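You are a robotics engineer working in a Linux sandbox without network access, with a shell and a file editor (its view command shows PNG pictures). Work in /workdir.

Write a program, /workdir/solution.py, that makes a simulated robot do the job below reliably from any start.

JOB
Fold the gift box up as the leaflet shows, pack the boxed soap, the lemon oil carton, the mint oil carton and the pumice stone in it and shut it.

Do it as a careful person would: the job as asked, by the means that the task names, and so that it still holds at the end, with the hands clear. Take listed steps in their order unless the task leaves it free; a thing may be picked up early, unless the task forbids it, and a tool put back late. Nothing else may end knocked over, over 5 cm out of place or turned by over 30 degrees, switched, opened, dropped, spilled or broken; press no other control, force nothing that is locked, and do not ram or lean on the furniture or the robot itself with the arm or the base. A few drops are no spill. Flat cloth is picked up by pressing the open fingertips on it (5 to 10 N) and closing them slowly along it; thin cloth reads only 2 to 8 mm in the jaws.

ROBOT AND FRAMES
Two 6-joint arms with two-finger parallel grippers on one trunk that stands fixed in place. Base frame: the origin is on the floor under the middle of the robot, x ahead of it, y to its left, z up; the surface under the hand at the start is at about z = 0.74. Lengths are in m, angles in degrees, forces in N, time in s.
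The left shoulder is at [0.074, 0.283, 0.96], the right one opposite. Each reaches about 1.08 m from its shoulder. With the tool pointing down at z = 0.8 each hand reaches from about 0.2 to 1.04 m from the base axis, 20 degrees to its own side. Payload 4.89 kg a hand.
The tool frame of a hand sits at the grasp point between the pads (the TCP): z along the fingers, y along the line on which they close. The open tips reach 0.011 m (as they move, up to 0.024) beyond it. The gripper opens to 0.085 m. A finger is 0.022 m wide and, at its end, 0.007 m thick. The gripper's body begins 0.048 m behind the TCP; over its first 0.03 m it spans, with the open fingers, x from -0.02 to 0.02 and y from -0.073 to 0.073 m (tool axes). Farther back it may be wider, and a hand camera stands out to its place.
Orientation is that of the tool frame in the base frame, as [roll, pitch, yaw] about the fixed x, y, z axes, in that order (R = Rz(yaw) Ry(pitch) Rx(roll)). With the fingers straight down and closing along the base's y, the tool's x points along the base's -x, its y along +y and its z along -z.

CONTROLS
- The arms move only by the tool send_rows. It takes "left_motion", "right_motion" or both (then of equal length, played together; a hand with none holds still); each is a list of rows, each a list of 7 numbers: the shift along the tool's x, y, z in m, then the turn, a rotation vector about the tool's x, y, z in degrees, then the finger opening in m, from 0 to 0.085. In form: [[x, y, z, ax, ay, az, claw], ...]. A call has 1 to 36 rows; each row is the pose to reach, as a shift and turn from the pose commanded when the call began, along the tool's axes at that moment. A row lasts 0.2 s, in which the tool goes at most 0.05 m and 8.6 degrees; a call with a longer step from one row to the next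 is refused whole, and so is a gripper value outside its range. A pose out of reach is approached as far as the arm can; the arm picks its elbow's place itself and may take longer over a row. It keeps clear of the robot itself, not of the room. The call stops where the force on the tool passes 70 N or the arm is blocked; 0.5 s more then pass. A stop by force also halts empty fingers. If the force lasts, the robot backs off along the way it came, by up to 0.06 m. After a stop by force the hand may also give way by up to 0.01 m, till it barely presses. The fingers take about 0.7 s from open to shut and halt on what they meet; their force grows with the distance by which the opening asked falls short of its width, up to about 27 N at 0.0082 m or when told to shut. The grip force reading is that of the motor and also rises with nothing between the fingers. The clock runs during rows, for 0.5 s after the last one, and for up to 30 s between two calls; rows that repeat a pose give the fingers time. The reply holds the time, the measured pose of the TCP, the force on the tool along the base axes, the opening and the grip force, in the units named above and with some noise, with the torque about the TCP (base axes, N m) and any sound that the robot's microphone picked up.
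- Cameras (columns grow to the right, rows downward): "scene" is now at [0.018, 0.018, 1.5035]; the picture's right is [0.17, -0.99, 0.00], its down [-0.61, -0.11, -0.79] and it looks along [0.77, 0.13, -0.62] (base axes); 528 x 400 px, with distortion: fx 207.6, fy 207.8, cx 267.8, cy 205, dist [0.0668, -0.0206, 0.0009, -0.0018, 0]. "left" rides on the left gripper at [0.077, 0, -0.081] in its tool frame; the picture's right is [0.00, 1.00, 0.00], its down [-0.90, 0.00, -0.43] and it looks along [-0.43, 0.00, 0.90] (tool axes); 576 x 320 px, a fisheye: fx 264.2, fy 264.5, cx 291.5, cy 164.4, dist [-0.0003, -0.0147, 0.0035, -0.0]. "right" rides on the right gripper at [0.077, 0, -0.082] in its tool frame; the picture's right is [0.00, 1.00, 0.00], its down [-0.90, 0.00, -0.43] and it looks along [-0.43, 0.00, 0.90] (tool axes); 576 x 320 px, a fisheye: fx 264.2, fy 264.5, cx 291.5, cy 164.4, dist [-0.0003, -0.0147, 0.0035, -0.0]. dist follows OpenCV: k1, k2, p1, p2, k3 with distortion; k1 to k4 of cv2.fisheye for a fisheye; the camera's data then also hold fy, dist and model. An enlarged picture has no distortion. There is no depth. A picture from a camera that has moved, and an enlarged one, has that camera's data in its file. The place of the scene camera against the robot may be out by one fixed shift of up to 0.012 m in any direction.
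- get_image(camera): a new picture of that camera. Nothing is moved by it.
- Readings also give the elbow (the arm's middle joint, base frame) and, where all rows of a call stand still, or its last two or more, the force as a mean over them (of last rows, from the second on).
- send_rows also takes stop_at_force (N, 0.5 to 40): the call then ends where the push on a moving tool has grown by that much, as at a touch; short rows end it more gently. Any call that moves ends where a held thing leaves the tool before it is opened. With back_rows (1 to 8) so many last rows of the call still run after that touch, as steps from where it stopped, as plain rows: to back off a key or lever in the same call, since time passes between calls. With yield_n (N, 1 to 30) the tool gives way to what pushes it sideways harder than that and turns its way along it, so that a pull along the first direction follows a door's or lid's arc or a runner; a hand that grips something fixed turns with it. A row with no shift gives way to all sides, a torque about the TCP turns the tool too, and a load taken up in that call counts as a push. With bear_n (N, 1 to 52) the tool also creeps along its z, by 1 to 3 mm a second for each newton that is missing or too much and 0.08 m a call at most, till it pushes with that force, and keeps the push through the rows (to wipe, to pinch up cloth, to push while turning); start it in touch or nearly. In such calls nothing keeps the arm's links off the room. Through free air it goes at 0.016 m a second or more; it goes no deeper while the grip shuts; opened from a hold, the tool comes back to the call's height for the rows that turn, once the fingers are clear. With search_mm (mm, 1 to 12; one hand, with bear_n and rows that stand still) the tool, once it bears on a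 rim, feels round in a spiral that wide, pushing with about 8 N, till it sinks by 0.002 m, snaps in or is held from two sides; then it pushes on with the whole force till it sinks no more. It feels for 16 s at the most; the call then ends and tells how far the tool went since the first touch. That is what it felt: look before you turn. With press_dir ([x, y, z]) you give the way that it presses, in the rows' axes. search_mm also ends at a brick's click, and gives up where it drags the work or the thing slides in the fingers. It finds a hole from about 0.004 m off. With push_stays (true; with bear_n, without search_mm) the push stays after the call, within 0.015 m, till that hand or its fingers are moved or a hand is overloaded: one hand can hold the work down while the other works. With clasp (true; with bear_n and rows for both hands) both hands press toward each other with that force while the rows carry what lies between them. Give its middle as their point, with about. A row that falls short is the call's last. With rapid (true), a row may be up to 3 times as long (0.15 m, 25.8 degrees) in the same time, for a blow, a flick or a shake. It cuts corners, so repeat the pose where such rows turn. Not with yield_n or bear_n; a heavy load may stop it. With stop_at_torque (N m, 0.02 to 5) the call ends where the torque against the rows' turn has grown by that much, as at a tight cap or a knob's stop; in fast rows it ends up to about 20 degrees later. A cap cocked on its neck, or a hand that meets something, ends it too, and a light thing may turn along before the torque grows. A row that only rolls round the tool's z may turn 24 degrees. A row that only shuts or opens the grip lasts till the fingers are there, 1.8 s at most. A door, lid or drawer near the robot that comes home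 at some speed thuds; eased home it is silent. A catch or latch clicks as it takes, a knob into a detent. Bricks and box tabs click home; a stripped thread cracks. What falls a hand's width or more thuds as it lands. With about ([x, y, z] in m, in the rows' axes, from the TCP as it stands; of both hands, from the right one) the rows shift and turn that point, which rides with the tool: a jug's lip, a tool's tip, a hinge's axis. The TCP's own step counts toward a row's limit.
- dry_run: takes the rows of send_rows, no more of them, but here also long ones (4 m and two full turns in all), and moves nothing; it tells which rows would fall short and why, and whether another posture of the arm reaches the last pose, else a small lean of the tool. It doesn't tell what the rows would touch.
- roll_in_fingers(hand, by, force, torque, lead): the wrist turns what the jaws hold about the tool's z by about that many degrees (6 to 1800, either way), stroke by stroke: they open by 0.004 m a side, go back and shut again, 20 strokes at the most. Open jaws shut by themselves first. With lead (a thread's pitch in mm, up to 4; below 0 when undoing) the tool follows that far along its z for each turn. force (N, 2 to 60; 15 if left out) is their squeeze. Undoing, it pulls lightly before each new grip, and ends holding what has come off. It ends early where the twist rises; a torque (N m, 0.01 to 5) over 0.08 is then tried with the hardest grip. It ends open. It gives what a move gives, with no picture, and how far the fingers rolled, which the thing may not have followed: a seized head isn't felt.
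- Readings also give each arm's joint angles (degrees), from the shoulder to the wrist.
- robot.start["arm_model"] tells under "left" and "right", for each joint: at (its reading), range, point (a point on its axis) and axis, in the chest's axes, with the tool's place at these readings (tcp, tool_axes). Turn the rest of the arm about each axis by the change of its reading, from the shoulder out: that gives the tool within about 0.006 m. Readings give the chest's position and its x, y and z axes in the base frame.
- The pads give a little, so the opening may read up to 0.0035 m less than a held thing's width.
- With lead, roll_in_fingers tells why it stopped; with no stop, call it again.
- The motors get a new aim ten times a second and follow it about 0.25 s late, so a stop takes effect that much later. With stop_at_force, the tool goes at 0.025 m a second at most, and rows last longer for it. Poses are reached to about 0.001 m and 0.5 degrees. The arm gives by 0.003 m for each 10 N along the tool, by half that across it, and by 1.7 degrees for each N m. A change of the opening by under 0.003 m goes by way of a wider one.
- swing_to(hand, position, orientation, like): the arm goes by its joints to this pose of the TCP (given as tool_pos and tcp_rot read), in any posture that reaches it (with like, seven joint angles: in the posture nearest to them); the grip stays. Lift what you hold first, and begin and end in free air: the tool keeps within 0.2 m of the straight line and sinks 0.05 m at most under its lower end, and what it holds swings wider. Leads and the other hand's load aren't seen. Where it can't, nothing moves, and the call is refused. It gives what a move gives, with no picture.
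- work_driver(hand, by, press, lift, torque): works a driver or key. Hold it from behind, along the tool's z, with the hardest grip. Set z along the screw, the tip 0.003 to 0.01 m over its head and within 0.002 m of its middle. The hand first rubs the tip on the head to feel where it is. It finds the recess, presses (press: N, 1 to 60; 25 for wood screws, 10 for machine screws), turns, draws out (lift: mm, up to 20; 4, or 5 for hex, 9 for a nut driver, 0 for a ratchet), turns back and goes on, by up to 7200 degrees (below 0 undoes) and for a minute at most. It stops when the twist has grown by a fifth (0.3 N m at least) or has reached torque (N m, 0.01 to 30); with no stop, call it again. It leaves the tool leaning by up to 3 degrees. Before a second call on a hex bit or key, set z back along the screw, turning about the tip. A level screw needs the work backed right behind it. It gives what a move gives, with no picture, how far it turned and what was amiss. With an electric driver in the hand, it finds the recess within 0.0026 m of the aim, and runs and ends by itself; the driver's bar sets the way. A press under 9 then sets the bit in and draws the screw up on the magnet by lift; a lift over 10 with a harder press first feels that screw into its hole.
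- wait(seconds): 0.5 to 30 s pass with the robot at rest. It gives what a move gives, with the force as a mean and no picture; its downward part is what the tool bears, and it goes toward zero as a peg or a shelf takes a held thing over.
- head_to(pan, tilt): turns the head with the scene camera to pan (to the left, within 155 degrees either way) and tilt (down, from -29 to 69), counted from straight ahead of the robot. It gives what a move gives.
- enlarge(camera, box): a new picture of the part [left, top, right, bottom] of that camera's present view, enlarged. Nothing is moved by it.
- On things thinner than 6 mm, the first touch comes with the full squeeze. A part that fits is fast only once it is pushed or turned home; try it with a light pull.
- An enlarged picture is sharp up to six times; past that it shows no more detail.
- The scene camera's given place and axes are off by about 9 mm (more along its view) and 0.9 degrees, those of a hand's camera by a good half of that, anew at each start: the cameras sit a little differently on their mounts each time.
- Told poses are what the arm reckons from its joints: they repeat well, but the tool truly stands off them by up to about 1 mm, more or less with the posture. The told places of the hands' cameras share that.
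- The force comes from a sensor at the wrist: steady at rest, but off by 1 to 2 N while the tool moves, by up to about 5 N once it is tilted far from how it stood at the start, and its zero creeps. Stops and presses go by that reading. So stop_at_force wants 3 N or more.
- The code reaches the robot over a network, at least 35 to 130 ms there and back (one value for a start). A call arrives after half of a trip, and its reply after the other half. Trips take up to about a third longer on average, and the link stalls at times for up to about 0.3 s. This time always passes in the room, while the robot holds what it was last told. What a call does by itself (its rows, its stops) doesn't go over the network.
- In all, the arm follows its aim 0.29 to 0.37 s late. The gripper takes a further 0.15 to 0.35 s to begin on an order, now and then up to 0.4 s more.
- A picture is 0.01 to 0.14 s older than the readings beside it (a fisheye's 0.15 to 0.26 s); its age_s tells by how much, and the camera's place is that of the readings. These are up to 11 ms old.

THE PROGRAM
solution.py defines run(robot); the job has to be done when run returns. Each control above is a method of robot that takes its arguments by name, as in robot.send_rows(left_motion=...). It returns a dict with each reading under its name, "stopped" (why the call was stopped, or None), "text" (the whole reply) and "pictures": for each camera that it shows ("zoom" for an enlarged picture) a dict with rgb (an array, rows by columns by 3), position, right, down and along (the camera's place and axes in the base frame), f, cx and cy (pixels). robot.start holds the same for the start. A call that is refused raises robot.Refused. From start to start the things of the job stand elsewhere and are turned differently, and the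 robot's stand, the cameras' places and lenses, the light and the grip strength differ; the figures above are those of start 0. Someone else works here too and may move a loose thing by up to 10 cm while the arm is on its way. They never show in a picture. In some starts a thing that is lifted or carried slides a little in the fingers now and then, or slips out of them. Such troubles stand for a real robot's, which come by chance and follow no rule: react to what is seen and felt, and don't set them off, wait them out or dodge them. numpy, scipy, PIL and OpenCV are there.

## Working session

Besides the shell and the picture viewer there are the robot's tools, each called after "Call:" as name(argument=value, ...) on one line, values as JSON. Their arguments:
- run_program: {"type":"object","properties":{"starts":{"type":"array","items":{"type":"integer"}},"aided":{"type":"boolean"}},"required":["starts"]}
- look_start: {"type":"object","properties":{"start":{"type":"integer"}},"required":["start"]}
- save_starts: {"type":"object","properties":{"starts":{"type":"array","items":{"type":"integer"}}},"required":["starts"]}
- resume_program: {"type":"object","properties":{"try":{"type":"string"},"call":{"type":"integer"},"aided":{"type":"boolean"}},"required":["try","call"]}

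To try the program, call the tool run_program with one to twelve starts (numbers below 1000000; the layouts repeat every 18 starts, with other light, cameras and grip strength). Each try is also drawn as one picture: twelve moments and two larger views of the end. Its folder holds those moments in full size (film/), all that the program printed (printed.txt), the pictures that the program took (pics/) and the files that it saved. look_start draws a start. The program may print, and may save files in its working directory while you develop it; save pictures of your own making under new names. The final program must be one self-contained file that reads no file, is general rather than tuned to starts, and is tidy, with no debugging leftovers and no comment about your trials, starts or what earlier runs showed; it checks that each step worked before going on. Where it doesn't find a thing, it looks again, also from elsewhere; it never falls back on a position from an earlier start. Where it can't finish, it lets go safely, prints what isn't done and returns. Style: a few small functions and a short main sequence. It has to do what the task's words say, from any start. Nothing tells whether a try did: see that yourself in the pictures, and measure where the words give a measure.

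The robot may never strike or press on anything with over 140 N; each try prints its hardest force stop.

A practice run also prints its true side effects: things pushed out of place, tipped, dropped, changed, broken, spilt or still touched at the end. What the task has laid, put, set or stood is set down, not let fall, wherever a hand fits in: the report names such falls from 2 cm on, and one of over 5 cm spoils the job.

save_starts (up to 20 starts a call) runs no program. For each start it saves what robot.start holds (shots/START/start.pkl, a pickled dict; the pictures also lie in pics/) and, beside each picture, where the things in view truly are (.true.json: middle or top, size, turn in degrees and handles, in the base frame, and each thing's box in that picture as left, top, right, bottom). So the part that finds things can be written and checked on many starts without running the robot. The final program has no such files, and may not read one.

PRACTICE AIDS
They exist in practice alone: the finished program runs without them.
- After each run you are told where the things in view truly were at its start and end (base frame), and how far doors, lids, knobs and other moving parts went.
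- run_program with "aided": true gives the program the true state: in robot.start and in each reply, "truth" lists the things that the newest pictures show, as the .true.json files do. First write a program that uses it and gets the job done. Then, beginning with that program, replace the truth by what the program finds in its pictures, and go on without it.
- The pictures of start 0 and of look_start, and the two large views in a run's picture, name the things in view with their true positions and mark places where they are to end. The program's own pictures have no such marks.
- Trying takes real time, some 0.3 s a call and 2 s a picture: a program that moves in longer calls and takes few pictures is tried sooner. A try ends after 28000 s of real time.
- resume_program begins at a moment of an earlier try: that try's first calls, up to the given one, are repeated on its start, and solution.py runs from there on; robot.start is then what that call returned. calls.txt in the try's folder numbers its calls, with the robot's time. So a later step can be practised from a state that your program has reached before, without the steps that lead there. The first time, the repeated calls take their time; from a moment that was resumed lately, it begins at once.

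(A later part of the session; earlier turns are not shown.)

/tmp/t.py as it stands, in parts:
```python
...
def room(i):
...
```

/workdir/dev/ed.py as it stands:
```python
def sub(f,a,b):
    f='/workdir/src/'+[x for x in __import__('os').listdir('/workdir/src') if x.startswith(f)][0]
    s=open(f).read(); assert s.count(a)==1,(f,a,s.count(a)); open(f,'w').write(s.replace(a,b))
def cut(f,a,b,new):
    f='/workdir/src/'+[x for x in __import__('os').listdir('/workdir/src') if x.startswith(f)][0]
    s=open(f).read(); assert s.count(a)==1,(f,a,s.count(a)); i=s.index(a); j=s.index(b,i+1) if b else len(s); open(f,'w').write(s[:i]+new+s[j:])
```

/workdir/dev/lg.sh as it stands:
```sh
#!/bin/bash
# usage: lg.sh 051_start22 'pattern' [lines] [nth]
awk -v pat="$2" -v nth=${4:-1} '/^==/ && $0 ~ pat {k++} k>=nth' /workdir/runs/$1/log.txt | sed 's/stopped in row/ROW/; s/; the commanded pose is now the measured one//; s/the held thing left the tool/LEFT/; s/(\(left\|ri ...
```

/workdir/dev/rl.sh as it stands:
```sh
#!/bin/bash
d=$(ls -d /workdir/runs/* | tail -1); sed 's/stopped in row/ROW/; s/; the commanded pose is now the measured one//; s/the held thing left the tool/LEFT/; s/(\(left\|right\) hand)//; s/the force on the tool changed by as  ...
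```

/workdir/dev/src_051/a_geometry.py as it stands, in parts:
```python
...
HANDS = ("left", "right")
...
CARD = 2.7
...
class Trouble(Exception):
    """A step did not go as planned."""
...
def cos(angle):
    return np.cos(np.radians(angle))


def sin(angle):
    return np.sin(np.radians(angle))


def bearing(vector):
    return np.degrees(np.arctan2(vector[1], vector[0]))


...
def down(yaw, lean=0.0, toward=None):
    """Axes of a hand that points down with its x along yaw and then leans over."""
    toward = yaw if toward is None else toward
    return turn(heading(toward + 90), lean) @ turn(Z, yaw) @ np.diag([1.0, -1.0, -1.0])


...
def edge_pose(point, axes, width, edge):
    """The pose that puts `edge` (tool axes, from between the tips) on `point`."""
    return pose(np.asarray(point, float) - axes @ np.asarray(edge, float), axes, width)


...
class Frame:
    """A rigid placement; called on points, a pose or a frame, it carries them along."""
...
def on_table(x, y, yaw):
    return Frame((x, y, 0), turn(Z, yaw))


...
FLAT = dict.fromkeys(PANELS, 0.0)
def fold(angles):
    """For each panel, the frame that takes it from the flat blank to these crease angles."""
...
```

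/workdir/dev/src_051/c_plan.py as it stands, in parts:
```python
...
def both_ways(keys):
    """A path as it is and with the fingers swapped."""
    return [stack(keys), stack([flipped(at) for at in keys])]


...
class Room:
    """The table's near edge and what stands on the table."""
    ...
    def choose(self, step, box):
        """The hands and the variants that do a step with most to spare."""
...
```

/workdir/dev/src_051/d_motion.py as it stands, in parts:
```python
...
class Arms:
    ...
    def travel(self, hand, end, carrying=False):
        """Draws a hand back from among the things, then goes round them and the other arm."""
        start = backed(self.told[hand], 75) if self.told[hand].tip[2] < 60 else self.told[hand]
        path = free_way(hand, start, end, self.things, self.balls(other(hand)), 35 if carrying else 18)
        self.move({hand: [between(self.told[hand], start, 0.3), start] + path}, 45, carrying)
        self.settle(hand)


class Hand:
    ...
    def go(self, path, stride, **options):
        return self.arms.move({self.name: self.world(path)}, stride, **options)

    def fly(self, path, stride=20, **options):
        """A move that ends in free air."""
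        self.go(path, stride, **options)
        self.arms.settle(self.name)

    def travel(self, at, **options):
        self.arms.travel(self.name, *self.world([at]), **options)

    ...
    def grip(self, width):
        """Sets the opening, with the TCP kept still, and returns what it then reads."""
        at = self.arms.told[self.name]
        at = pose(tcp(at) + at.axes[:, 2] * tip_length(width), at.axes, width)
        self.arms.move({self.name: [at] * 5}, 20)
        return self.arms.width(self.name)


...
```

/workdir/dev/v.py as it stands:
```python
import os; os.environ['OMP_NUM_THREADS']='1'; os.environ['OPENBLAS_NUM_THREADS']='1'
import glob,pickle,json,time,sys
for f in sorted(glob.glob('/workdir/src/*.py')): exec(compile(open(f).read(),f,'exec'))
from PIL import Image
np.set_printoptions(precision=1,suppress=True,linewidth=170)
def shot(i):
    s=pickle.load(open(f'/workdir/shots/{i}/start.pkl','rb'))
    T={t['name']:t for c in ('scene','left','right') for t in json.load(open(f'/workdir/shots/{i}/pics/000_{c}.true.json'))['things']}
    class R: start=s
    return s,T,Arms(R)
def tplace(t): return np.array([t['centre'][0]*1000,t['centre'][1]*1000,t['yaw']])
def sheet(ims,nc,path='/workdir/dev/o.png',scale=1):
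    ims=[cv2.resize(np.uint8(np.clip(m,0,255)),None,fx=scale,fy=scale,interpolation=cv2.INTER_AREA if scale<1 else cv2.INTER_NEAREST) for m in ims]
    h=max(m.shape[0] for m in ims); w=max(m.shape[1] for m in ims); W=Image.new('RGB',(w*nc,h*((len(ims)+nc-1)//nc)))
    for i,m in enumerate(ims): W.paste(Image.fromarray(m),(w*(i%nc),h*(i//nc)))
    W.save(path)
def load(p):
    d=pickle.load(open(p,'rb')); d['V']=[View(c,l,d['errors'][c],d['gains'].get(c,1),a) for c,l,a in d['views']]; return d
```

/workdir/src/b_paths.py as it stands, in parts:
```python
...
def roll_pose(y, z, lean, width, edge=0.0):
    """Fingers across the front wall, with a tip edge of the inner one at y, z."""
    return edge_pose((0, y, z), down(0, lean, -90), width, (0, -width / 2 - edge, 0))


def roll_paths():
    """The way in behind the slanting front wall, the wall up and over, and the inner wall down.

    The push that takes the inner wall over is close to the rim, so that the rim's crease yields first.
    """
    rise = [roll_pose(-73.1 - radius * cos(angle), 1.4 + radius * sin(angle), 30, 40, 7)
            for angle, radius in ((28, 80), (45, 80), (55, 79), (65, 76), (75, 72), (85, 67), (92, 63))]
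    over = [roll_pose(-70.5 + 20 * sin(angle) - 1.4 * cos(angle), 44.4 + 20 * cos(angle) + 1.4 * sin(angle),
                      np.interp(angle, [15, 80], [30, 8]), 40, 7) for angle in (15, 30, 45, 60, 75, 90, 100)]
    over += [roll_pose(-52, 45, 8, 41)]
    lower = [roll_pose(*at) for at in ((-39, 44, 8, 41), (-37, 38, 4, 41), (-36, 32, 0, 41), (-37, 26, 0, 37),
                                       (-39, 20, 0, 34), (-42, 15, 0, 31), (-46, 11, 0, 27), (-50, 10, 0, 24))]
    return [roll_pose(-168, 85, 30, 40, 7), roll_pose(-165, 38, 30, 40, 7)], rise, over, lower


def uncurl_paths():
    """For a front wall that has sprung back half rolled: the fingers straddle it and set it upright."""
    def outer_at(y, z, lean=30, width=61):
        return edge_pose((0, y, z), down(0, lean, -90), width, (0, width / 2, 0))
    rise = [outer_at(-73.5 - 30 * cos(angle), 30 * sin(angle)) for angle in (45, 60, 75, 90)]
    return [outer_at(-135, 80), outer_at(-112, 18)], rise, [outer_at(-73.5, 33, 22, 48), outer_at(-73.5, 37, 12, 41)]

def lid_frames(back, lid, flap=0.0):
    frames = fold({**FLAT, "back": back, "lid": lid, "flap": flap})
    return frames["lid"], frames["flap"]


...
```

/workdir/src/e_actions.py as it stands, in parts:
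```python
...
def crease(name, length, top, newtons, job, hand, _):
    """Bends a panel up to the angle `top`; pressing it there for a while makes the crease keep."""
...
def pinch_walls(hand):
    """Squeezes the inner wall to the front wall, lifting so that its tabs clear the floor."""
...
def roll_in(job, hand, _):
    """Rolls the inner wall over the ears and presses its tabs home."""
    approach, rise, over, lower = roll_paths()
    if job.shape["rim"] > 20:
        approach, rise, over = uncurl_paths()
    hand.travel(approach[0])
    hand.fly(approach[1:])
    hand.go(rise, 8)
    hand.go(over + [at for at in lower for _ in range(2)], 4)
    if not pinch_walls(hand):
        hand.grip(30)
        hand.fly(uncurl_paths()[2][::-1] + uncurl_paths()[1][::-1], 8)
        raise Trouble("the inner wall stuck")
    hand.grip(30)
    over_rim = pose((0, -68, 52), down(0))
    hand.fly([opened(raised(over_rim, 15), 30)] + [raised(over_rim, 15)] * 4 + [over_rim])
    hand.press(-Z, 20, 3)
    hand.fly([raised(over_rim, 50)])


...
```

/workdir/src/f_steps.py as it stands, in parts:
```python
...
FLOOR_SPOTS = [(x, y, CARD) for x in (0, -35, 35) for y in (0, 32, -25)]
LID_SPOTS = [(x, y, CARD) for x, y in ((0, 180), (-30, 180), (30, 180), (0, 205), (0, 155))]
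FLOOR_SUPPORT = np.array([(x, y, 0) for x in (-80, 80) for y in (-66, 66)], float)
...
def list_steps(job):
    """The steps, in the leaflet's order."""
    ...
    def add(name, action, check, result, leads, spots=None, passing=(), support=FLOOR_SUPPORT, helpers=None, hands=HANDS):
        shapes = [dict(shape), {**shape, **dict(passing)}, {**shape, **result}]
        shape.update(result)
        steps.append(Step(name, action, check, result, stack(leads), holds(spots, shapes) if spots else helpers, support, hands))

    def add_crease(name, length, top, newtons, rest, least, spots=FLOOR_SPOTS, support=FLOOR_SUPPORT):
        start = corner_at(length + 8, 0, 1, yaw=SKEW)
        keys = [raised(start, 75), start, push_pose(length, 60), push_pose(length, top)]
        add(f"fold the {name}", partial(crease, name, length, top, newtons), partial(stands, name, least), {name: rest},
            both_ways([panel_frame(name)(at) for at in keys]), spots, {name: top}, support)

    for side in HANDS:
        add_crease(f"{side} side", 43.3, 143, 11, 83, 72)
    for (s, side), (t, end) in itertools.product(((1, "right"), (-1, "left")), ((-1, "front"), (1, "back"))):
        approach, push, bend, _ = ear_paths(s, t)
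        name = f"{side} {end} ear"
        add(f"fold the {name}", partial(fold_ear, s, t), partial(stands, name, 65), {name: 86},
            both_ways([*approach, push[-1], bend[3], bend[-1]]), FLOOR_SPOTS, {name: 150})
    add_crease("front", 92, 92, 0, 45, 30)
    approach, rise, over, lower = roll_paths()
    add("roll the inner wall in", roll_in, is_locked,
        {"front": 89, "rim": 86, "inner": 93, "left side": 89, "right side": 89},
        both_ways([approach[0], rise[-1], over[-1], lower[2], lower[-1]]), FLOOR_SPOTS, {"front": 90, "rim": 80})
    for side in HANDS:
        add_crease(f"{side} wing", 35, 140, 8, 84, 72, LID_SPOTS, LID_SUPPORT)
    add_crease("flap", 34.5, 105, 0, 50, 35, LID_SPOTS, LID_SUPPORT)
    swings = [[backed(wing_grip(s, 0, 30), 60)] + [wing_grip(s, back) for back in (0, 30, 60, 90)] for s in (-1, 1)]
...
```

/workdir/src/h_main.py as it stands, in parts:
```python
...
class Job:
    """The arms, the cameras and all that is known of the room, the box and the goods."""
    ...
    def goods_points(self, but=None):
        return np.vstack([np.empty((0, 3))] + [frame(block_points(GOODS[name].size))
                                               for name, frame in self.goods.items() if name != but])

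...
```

```bash
cd /workdir && dev/rl.sh 3
```

```text
#145 407s n10 l 3.8 23.9 15.9 w0.0 F -0.3 1.2 -0.6   fro=41 rim=1 ls=83 rs=82 box -0.7 -2.8 0.0
#146 408s n5 l 3.7 24.1 9.8 w0.0 F -1.0 -2.4 15.3   fro=41 rim=1 ls=83 rs=82 box -0.7 -2.8 0.0
#147 412s n14 r -0.1 -198.0 82.9 w41.2 F -0.9 -0.9 -0.8   fro=41 rim=1 inn=1 ls=83 rs=82 box -0.4 -1.8 0.0
#148 414s n3 r 0.1 -187.9 24.4 w41.2 F -0.8 -0.9 -0.5   fro=41 rim=1 inn=1 ls=83 rs=82 box -0.4 -1.8 0.0
#149 417s n16 r -0.8 -94.7 51.5 w40.7 F -1.1 -3.2 0.3   fro=91 rim=5 inn=3 ls=82 rs=82 box -0.4 -1.8 0.0
#150 419s n2 r -0.8 -91.1 51.4 w40.7 F -2.1 -5.0 1.0   fro=91 rim=8 inn=6 ls=82 rs=81 box -0.4 -1.8 0.0
  pin [-1.2 -2.5 20.8] [ 3.8 24.3  9.8]
#151 420s n2 r -0.4 -86.6 53.3 w41.2 F -0.4 -4.6 2.4   fro=92 rim=12 inn=8 ls=82 rs=81 box -0.4 -1.8 0.0
  pin [-0.9 -2.4 20.8] [ 3.8 24.5  9.7]
#152 421s n2 r -0.7 -83.5 54.0 w41.6 F -0.3 -4.7 5.9   fro=93 rim=15 inn=11 ls=82 rs=81 box -0.4 -1.8 0.0
  pin [-0.7 -2.2 20.6] [ 3.8 24.6  9.7]
#153 422s n2 r -0.3 -79.8 53.5 w42.0 F -2.0 -4.1 6.3   fro=93 rim=24 inn=12 ls=82 rs=81 box -0.4 -1.8 0.0
  pin [-0.4 -1.8 20.4] [ 3.8 24.6  9.7]
#154 423s n2 r -0.8 -77.8 51.7 w42.8 F 0.7 -2.5 6.4   fro=93 rim=30 inn=11 ls=82 rs=81 box -0.4 -1.8 0.0
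  pin [ 0.5 -1.4 22.6] [ 3.7 24.6  9.7]
#155 424s n2 r -1.0 -77.4 45.5 w44.0 F -0.2 -2.9 4.8   fro=93 rim=26 inn=8 ls=82 rs=81 box -0.4 -1.8 0.0
  pin [ 0.5 -1.5 22.2] [ 3.7 24.6  9.7]
#156 426s n1 r -0.4 -76.7 42.5 w44.4 F 0.4 -2.4 6.4   fro=92 rim=25 inn=7 ls=82 rs=81 box -0.4 -1.8 0.0
  pin [ 0.1 -1.6 22.5] [ 3.8 24.7  9.7]
#157 427s n2 r -0.5 -74.1 42.3 w43.5 F -0.5 -6.7 0.2   fro=94 rim=26 inn=7 ls=81 rs=81 box -0.4 -1.8 0.0
  pin [ 0.8 -1.5 22.5] [ 3.8 24.7  9.3]
```

```bash
cd /workdir
python3 - <<'E'
exec(open('/workdir/dev/ed.py').read())
cut('b','def roll_paths():','def lid_frames','''def roll_paths():
    """The way in behind the creased inner wall, the front wall up by it, and the inner wall down."""
    def pushing(front):
        point = fold({**FLAT, "front": front, "rim": 66, "inner": 8})["inner"]((0, -151, 0))
        return roll_pose(*point[1:], np.interp(front, [50, 90], [30, 10]), 40, 7)
    lower = [roll_pose(*at) for at in ((-39, 44, 8, 41), (-37, 38, 4, 41), (-36, 32, 0, 41), (-37, 26, 0, 37),
                                       (-39, 20, 0, 34), (-42, 15, 0, 31), (-46, 11, 0, 27), (-50, 10, 0, 24))]
    approach = [roll_pose(-162, 85, 30, 40, 7), roll_pose(-158, 36, 30, 40, 7)]
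    return approach, [pushing(front) for front in range(0, 97, 8)], lower


def uncurl_paths():
    """For a front wall that has sprung back half rolled: the fingers straddle it and set it upright."""
    def outer_at(y, z, lean=30, width=61):
        return edge_pose((0, y, z), down(0, lean, -90), width, (0, width / 2, 0))
    rise = [outer_at(-73.5 - 30 * cos(angle), 30 * sin(angle)) for angle in (45, 60, 75, 90)]
    return [outer_at(-135, 80), outer_at(-112, 18)], rise + [outer_at(-73.5, 33, 22, 48), outer_at(-73.5, 37, 12, 41)]


''')
cut('e','''    approach, rise, over, lower = roll_paths()''','''        raise Trouble("the inner wall stuck")''','''    approach, rise, lower = roll_paths()
    if job.shape["inner"] > 30:
        approach, rise = uncurl_paths()
    hand.travel(approach[0])
    hand.fly(approach[1:])
    hand.go(rise, 7)
    hand.go([at for at in lower for _ in range(2)], 4)
    if not pinch_walls(hand):
        hand.grip(30)
        hand.fly(uncurl_paths()[1][::-1], 8)
''')
sub('e','"""Rolls the inner wall over the ears and presses its tabs home."""','"""Raises the front wall, rolls the inner wall over the ears and presses its tabs home."""')
cut('f','''    add_crease("front", 92''','''    for side in HANDS:
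        add_crease(f"{side} wing"''','''    add_crease("rim", 49, 125, 0, 60, 42, FRONT_SPOTS)
    approach, rise, lower = roll_paths()
    add("raise the front wall and roll it in", roll_in, is_locked,
        {"front": 89, "rim": 86, "inner": 93, "left side": 89, "right side": 89},
        both_ways([approach[0], rise[0], rise[-1], lower[2], lower[-1]]), FLOOR_SPOTS, {"front": 90, "rim": 80})
''')
sub('f','LID_SPOTS =','FRONT_SPOTS = [(x, y, CARD) for x in (0, -18, 18) for y in (-92, -86)]\nLID_SPOTS =')
E
cat > /tmp/t2.py <<'E'
exec(open('/workdir/dev/v.py').read())
for f in sorted(glob.glob('/workdir/runs/051_start*/*_state.pkl')):
    S=pickle.load(open(f,'rb'))
    if S['step']!='fold the front': continue
    class J: pass
    job=J(); job.room=Room(*S['room']); job.box=on_table(*S['box']); job.shape=S['shape']; job.goods={n:Frame(*g) for n,g in S['goods'].items()}
    job.goods_points=lambda but=None: Job.goods_points(job,but)
    steps=list_steps(job); i=6
    c=job.room.choose(steps[i],job.box); z=-steps[i].helpers.axes[c.helper or 0,0][:,2]
    print(f[-26:],S['box'],len(steps[i].helpers.tip),steps[i].helpers.tip[c.helper or 0,0],round(bearing(z)),round(np.degrees(np.arccos(z[2]))),[round(max(-1,job.room.choose(st,job.box).margin)) for st in steps[i:i+2]])
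E
python3 /tmp/t2.py
```

```text
/051_start18/120_state.pkl [651.  225.5  -1.1] 2 [ -0.  -94.2  10.1] 90 42 [8, 12]
/051_start20/121_state.pkl [656.8 199.5  -0.7] 2 [ -0.  -94.2  10.1] 90 42 [8, 13]
/051_start21/140_state.pkl [ 761.8  269.3 -104.3] 2 [ -0.  -94.2  10.1] 90 42 [-1, -1]
/051_start22/139_state.pkl [658.6 225.   -0.8] 2 [ -0.  -94.2  10.1] 90 42 [8, 13]
/051_start23/120_state.pkl [655.8 224.9  -1.1] 2 [ -0.  -94.2  10.1] 90 42 [8, 12]
/051_start24/155_state.pkl [664.6 220.9   1.6] 2 [ -0.  -94.2  10.1] 90 42 [8, 16]
/051_start25/119_state.pkl [665.  120.3  -0.5] 2 [ -0.  -94.2  10.1] 90 42 [8, 23]
/051_start26/119_state.pkl [698.4 178.6  -0.7] 2 [ -0.  -94.2  10.1] 90 42 [8, 24]
/051_start27/195_state.pkl [ 712.8 -253.5  -45.6] 2 [ -0.  -94.2  10.1] 90 42 [-1, 24]
/051_start27/213_state.pkl [ 712.4 -250.7  -45.7] 2 [ -0.  -94.2  10.1] 90 42 [-1, 24]
/051_start29/110_state.pkl [ 735.4  217.8 -103.8] 2 [ -0.  -94.2  10.1] 90 42 [-1, 12]
/051_start30/121_state.pkl [654.6 226.5  -0.3] 2 [ -0.  -94.2  10.1] 90 42 [8, 12]
/051_start31/123_state.pkl [676.3 202.7 -74.6] 2 [ -0.  -94.2  10.1] 90 42 [8, 24]
```

```bash
cd /workdir; ls; wc -l src/*; cat dev/build.sh; cat dev/opt.py
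```

```text
dev
pics
runs
shots
solution.py
src
start0
  283 src/a_geometry.py
  137 src/b_paths.py
  153 src/c_plan.py
  207 src/d_motion.py
  282 src/e_actions.py
   81 src/f_steps.py
  346 src/g_vision.py
  209 src/h_main.py
 1698 total
#!/bin/bash
# usage: build.sh [extra dev files]; vision file from $EYES
cd /workdir; cat src/a_*.py src/b_*.py src/c_*.py src/d_*.py src/e_*.py src/f_*.py ${EYES:-src/g_*.py} src/h_*.py "$@" > solution.py; python3 -m py_compile solution.py && rm -rf __pycache__; wc -l solution.py
LIMIT=2600
MAXFAIL=5
```

```bash
cd /workdir; cat src/a_geometry.py src/b_paths.py
```

```text
"""Fold a flat mailer box, pack four goods in it and shut it, with two arms.

Lengths are in mm, angles in degrees.  The world frame is the robot's base frame
with z counted from the table top.  The box frame lies in the middle of the box's
floor, with x along the front wall and y toward the lid.
"""
import itertools
import re
from collections import namedtuple
from contextlib import suppress
from functools import cached_property, partial

import cv2
import numpy as np
from scipy import ndimage
from scipy.signal import correlate
from scipy.spatial import cKDTree
from scipy.spatial.transform import Rotation

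HANDS = ("left", "right")
SIDES = {"left": -1, "right": 1}
TABLE = 740.0
CARD = 2.7
X, Y, Z = np.eye(3)


class Trouble(Exception):
    """A step did not go as planned."""


# ---------------------------------------------------------------- geometry

# A hand's pose: the middle between its finger tips, its axes and its opening.
Pose = namedtuple("Pose", "tip axes width")


def cos(angle):
    return np.cos(np.radians(angle))


def sin(angle):
    return np.sin(np.radians(angle))


def bearing(vector):
    return np.degrees(np.arctan2(vector[1], vector[0]))


def wrap(angle, period=360):
    return (angle + period / 2) % period - period / 2


def heading(angle):
    return np.array([cos(angle), sin(angle), 0.0])


def unit(vectors):
    return vectors / np.linalg.norm(vectors, axis=-1, keepdims=True)


def turn(axis, angle):
    return cv2.Rodrigues(np.radians(np.asarray(axis, float) * angle))[0]


def down(yaw, lean=0.0, toward=None):
    """Axes of a hand that points down with its x along yaw and then leans over."""
    toward = yaw if toward is None else toward
    return turn(heading(toward + 90), lean) @ turn(Z, yaw) @ np.diag([1.0, -1.0, -1.0])


def pose(tip, axes, width=0.0):
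    return Pose(np.array(tip, float), axes, width)


def edge_pose(point, axes, width, edge):
    """The pose that puts `edge` (tool axes, from between the tips) on `point`."""
    return pose(np.asarray(point, float) - axes @ np.asarray(edge, float), axes, width)


def backed(at, distance):
    return at._replace(tip=at.tip - at.axes[:, 2] * distance)


def raised(at, height):
    return at._replace(tip=at.tip + Z * height)


def opened(at, width):
    return at._replace(width=width)


def flipped(at):
    """The same grip with the fingers swapped."""
    return at._replace(axes=at.axes * [-1, -1, 1])


def tip_length(width):
    """How far the finger tips reach beyond the TCP."""
    return np.interp(width, [20, 40, 60, 85], [24.2, 22.6, 19.1, 11.2])


class Frame:
    """A rigid placement; called on points, a pose or a frame, it carries them along."""

    def __init__(self, origin=(0, 0, 0), axes=np.eye(3)):
        self.origin, self.axes = np.array(origin, float), axes

    def __call__(self, thing):
        if isinstance(thing, Pose):
            return Pose(self(thing.tip), self.axes @ thing.axes, thing.width)
        if isinstance(thing, Frame):
            return Frame(self(thing.origin), self.axes @ thing.axes)
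        return np.asarray(thing, float) @ self.axes.T + self.origin

    def inverse(self):
        return Frame(-self.origin @ self.axes, self.axes.T)


def on_table(x, y, yaw):
    return Frame((x, y, 0), turn(Z, yaw))


def place_of(frame):
    return np.array([*frame.origin[:2], bearing(frame.axes[:, 0])])


# ---------------------------------------------------------------- the box

Panel = namedtuple("Panel", "parent hinge outward outline")


def mirrored(half):
    return half + [(-x, y) for x, y in half[::-1]]


def cut_pattern():
    """The panels of the flat blank, each after the one it is hinged to."""
    panels = {
        "floor": Panel(None, (0, 0), 0, mirrored([(91.5, -71.6), (91.5, 71.6)])),
        "front": Panel("floor", (0, -71.6), -90, mirrored([(91.5, -71.6), (91.5, -114.6)])),
        "rim": Panel("front", (0, -114.6), -90, mirrored([(89, -114.6), (89, -121.2)])),
        "inner": Panel("rim", (0, -121.2), -90, mirrored(
            [(87.5, -121.2), (85.5, -163.5), (68, -163.5), (66, -166.5), (35, -166.5), (33, -163.5)])),
        "back": Panel("floor", (0, 71.6), 90, mirrored([(91.5, 71.6), (91.5, 114.5)])),
        "lid": Panel("back", (0, 114.5), 90, mirrored([(87, 114.5), (87, 247.5)])),
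        "flap": Panel("lid", (0, 247.5), 90, mirrored([(82, 247.5), (70, 282)])),
    }
    for side, s in SIDES.items():
        for name, parent, hinge, outward, outline in (
            ("side", "floor", (91.5, 0), 90 - 90 * s,
             [(91.5, -68.2), (134.8, -68.2), (134.8, 68.2), (91.5, 68.2)]),
            ("front ear", f"{side} side", (113, -68.2), -90,
             [(93.5, -68.2), (93.5, -124.5), (125, -124.5), (133.3, -106), (133.3, -68.2)]),
            ("back ear", f"{side} side", (113, 68.2), 90,
             [(93.5, 68.2), (93.5, 117), (124, 117), (133.3, 99), (133.3, 68.2)]),
            ("wing", "lid", (87, 191), 90 - 90 * s,
             [(87, 119), (97, 122), (110, 135), (122, 157), (122, 226), (87, 240)]),
        ):
            panels[f"{side} {name}"] = Panel(parent, (s * hinge[0], hinge[1]), outward,
                                             [(s * x, y) for x, y in outline])
    return panels


PANELS = cut_pattern()
FLAT = dict.fromkeys(PANELS, 0.0)


def fold(angles):
    """For each panel, the frame that takes it from the flat blank to these crease angles."""
    frames = {None: Frame()}
    for name, panel in PANELS.items():
        hinge = np.array([*panel.hinge, CARD / 2])
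        axes = turn(heading(panel.outward - 90), angles[name])
        frames[name] = frames[panel.parent](Frame(hinge - axes @ hinge, axes))
    return frames


def beads(corners, spacing):
    """Points along a closed outline, no farther apart than `spacing`."""
    corners = np.array(corners, float)
    return np.vstack([np.linspace(a, b, int(np.linalg.norm(b - a) / spacing) + 1, endpoint=False)
                      for a, b in zip(corners, np.roll(corners, -1, axis=0))])


def dots(outline):
    """Points all over a panel."""
    border = beads([(x, y, CARD / 2) for x, y in outline], 20)
    middle = border.mean(0)
    return np.vstack([border, (middle + 0.65 * (border - middle))[::2], (middle + 0.3 * (border - middle))[::4]])


DOTS = {name: dots(panel.outline) for name, panel in PANELS.items()}


def card_points(angles):
    """Points on all panels, in the box frame."""
    frames = fold(angles)
    return np.vstack([frames[name](points) for name, points in DOTS.items()])


# ---------------------------------------------------------------- the goods

BOARD = 9.0
Good = namedtuple("Good", "size rounding bulge slot")
GOODS = {
    "boxed soap": Good((72, 46, 26), 2, 0, (-37, -19)),
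    "lemon oil carton": Good((68, 30, 30), 2, 0, (-41, 34)),
    "mint oil carton": Good((68, 30, 30), 2, 0, (41, 34)),
    "pumice stone": Good((58, 38, 23), 15, 4, (43, -19)),
}


def block_points(size):
    """Points on the sides of a block that stands on its frame's origin."""
    rim = beads(mirrored([(size[0] / 2, -size[1] / 2), (size[0] / 2, size[1] / 2)]), 10)
    return np.array([(x, y, z) for x, y in rim for z in (size[2] / 2, size[2])])


# ---------------------------------------------------------------- the arms

SHOULDER = {"left": np.array([60.0, 420.0, 960 - TABLE]), "right": np.array([60.0, -420.0, 960 - TABLE])}
UPPER_ARM, FOREARM, WRIST_SIDE, WRIST_LINK, HAND_LENGTH = 425.0, 392.0, 134.0, 100.0, 242.0
NEAREST_WRIST = 280.0

# Balls that cover a hand and its wrist: x, y, z from the TCP and the radius.
HAND_BALLS = np.array([
    [0, 0, -44, 26], [0, 42, -48, 25], [0, -42, -48, 25], [0, 0, -90, 40], [0, 0, -135, 43],
    [0, 0, -185, 48], [80, 0, -78, 25], [52, 0, -85, 15], [-38, 0, -76, 26], [0, 0, -242, 62]], float)
BALL_RADII = np.r_[[11, 11, 15, 15], HAND_BALLS[:, 3], [62] * 7, [80] * 3]

Posture = namedtuple("Posture", "slack roll balls")


def wrist_axes(hand, wrist, along):
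    """For a wrist point and a tool direction: the arm's sideways axis and its last link."""
    offset = (wrist - SHOULDER[hand]) * [1, 1, 0]
    distance = np.maximum(np.linalg.norm(offset, axis=-1), WRIST_SIDE + 1)
    pan = np.arctan2(offset[..., 1], offset[..., 0]) - SIDES[hand] * np.arcsin(WRIST_SIDE / distance)
    across = np.stack([-np.sin(pan), np.cos(pan), 0 * pan], axis=-1)
    return across, unit(np.cross(along, across))


def posture(hand, at):
    """Spare reach, the last joint's angle and the covering balls for one pose or a stack of them."""
    width = np.asarray(at.width, float)[..., None]
    x, y, z = (at.axes[..., i] for i in range(3))
    tcp = at.tip - z * tip_length(width)
    wrist = tcp - z * HAND_LENGTH
    across, link = wrist_axes(hand, wrist, z)
    joint = wrist - link * WRIST_LINK
    span = joint - across * SIDES[hand] * WRIST_SIDE - SHOULDER[hand]
    length = np.linalg.norm(span, axis=-1, keepdims=True)
    ahead = (length ** 2 + UPPER_ARM ** 2 - FOREARM ** 2) / (2 * length)
    elbow = unit(span) * ahead + np.cross(unit(span), across) * np.sqrt(np.maximum(UPPER_ARM ** 2 - ahead ** 2, 0))
    balls = [at.tip + y * s * (width / 2 + out) - z * back for out, back in ((2, 11), (8, 30)) for s in (-1, 1)]
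    balls += [tcp + at.axes @ ball[:3] for ball in HAND_BALLS]
    balls += [joint - link * 15, wrist - link * 50, joint - across * SIDES[hand] * 67]
    balls += [SHOULDER[hand] + span + (elbow - span) * part for part in (0, 0.25, 0.5, 0.75)]
    balls += [SHOULDER[hand] + elbow + across * SIDES[hand] * 10]
    balls += [SHOULDER[hand] + elbow * part + across * SIDES[hand] * 138 for part in (1, 0.7)]
    roll = np.degrees(np.arctan2(np.sum(np.cross(x, link) * z, axis=-1), -np.sum(x * link, axis=-1)))
    cramped = np.linalg.norm((wrist - SHOULDER[hand])[..., :2], axis=-1) - NEAREST_WRIST
    return Posture(np.minimum(UPPER_ARM + FOREARM - length[..., 0], cramped), roll, np.stack(balls, axis=-2))


def rolled_to(hand, tip, along, roll, width):
    """The pose with this tool direction and this angle of the last joint."""
    link = wrist_axes(hand, tip - along * (tip_length(width) + HAND_LENGTH), along)[1]
    x = turn(along, roll) @ -link
    return pose(tip, np.column_stack([x, np.cross(along, x), along]), width)


def stack(poses):
    return Pose(*(np.array(column) for column in zip(*poses)))


def pick(poses, index):
    return Pose(*(column[index] for column in poses))


def carried(frame, poses):
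    """A stack of poses, carried along by a frame."""
    return Pose(frame(poses.tip), frame.axes @ poses.axes, poses.width)


# ---------------------------------------------------------------- hand paths, in the box frame

LIFT_WIDTH = 40.0
FINGER_HALF = 11.0
SKEW = 4.0
LID_PRESSES = [edge_pose((0, -65, 46), down(toward, lean), 0, (FINGER_HALF * (lean > 0), 0, 0))
               for toward, lean in ((0, 0), (0, 15), (180, 15), (0, 30), (180, 30))]


def panel_frame(name):
    """On the panel's crease, with x toward its free edge."""
    panel = PANELS[name]
    return on_table(*panel.hinge, panel.outward)


def corner_at(x, z, side, roll=0.0, yaw=0.0, lean=0.0, height=0.0):
    """Open fingers before a panel's free edge, with the inner corner of one of them at x, z."""
    axes = turn(Y, lean) @ turn(Z, yaw) @ turn(X, roll) @ down(0)
    return edge_pose((x, 26 * side, z), axes, LIFT_WIDTH, (-FINGER_HALF, -26 * side, -height))


def lift_path(length, edge, level):
    """One finger presses on the edge and drags it up; then the other, still low, gets under it."""
    def pressing(rise):
        return edge - 4 - length + np.sqrt(length ** 2 - rise ** 2)
    path = [corner_at(edge - 3.5, level, 1, yaw=SKEW)] * 2
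    path += [corner_at(pressing(rise), level + rise, 1, 1.1 * rise, SKEW) for rise in (2.5, 5, 7.5, 10)]
    return path + [corner_at(pressing(10) + back, level + 10, 1, 11, yaw)
                   for yaw, back in ((2, 0), (0, 0), (-2, 1), (-SKEW, 3))]


def carry_path(length, edge, level):
    """The lifted edge rides on the second finger while the hand squares up and leans out."""
    first, last = (16, 60) if length < 60 else (8, 40)
    path = []
    for part in np.linspace(0, 1, 11):
        angle = first + part * (last - first)
        radius = length - 3.5 + part * (2.2 if length < 60 else -5.5)
        skew = min(1, 2.2 * (1 - part))
        path.append(corner_at(edge - length + radius * cos(angle), level + radius * sin(angle), -1,
                              11 * skew, -SKEW * skew, min(25, 4 + 44 * part), 9))
    return path


def push_pose(length, angle, shift=0.0):
    """Both finger tips on the outer face of a panel that stands at this angle."""
    radius = min(length - 9, 80)
    return corner_at(shift + radius * cos(angle) + CARD / 2 * sin(angle),
                     CARD / 2 + radius * sin(angle) - CARD / 2 * cos(angle), -1, lean=25)


def ear_pose(s, t, x, y, z, lean=0.0, width=0.0):
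    """At the ear on side s and end t, with the inner finger's pad at x."""
    return pose((s * (x + width / 2), t * y, z), down(-90, lean, 90 - 90 * s), width)


def ear_sweep(s, t, angle):
    """The inner finger bends the ear to this angle; the outer one backs the side wall."""
    x = 90 - 34 * sin(angle)
    return ear_pose(s, t, x, 80.5 + 34 * cos(angle), 15, 0, np.interp(angle, [110, 135], [104, 96]) - x)


def ear_paths(s, t):
    """The way down beside an ear, the push that turns it in, the overbending and the way out."""
    approach = [ear_pose(s, t, 128, 108, 75, 20), ear_pose(s, t, 125, 108, 12, 20)]
    push = [ear_pose(s, t, *at) for at in ((100, 108, 12, 20), (82, 108, 12, 20), (66, 100, 12, 12), (60, 90, 14))]
    bend = [ear_pose(s, t, 56, 89, 15, 0, 48)] * 3 + [ear_sweep(s, t, angle) for angle in range(90, 151, 6)]
    leave = [ear_sweep(s, t, angle) for angle in (138, 126, 114, 102, 90, 80)] + [ear_pose(s, t, 56, 90, 75, 0, 48)]
    return approach, push, bend, leave


def roll_pose(y, z, lean, width, edge=0.0):
    """Fingers across the front wall, with a tip edge of the inner one at y, z."""
    return edge_pose((0, y, z), down(0, lean, -90), width, (0, -width / 2 - edge, 0))


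def roll_paths():
    """The way in behind the creased inner wall, the front wall up by it, and the inner wall down."""
    def pushing(front):
        point = fold({**FLAT, "front": front, "rim": 66, "inner": 8})["inner"]((0, -151, 0))
        return roll_pose(*point[1:], np.interp(front, [50, 90], [30, 10]), 40, 7)
    lower = [roll_pose(*at) for at in ((-39, 44, 8, 41), (-37, 38, 4, 41), (-36, 32, 0, 41), (-37, 26, 0, 37),
                                       (-39, 20, 0, 34), (-42, 15, 0, 31), (-46, 11, 0, 27), (-50, 10, 0, 24))]
    approach = [roll_pose(-162, 85, 30, 40, 7), roll_pose(-158, 36, 30, 40, 7)]
    return approach, [pushing(front) for front in range(0, 97, 8)], lower


def uncurl_paths():
    """For a front wall that has sprung back half rolled: the fingers straddle it and set it upright."""
    def outer_at(y, z, lean=30, width=61):
        return edge_pose((0, y, z), down(0, lean, -90), width, (0, width / 2, 0))
    rise = [outer_at(-73.5 - 30 * cos(angle), 30 * sin(angle)) for angle in (45, 60, 75, 90)]
    return [outer_at(-135, 80), outer_at(-112, 18)], rise + [outer_at(-73.5, 33, 22, 48), outer_at(-73.5, 37, 12, 41)]


def lid_frames(back, lid, flap=0.0):
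    frames = fold({**FLAT, "back": back, "lid": lid, "flap": flap})
    return frames["lid"], frames["flap"]


def wing_grip(s, back, width=0.0):
    """Pinching a lid wing while the back wall stands at this angle."""
    return lid_frames(back, 0)[0](pose((88.5 * s, 194.5, 15.4), down(90, 45), width))


def lid_push(back, lid, distance, lean, width=70.0):
    """The upper of two open fingers on the lid's outer face, this far from its crease."""
    point = lid_frames(back, lid)[0]((0, 114.5 + distance, 0))
    return edge_pose(point, down(180, lean, 90), width, (0, -width / 2, 0))


def lid_straddle(lid, width, backing=(0, 72.0, 36.0)):
    """One finger on the lid and the other behind the back wall."""
    frame = lid_frames(90, lid)[0]
    offset, along = backing - frame((0, 114.5, 0)), frame.axes[:, 1]
    distance = offset @ along + np.sqrt(width ** 2 - offset @ offset + (offset @ along) ** 2)
    span = along * distance - offset
    return lid_push(90, lid, distance, np.degrees(np.arctan2(span[2], -span[1])), width)


def front_push(point, lean):
    """Shut fingers that lean out over the front, with their leading edge on a point."""
    return edge_pose(point, down(-90, lean), 0, (-FINGER_HALF, 0, 0))


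def flap_push(lid, flap, radius, gap=0.0):
    return front_push(lid_frames(90, lid, flap)[1]((0, 247.5 + radius, -gap)), 18)


def lid_paths():
    """The way in under the resting lid, and the push that takes it over the box."""
    behind = pose((0, 300, 70), down(180, 60, 90), 70)
    over = [lid_push(*at) for at in ((36, 0, 120, 60), (50, 0, 115, 60), (70, 3, 110, 58),
                                     (88, 6, 100, 55), (90, 15, 75, 52), (90, 25, 62, 50))]
    return [raised(behind, 50), behind], over + [lid_straddle(lid, 70) for lid in (40, 50, 58, 62)]
```

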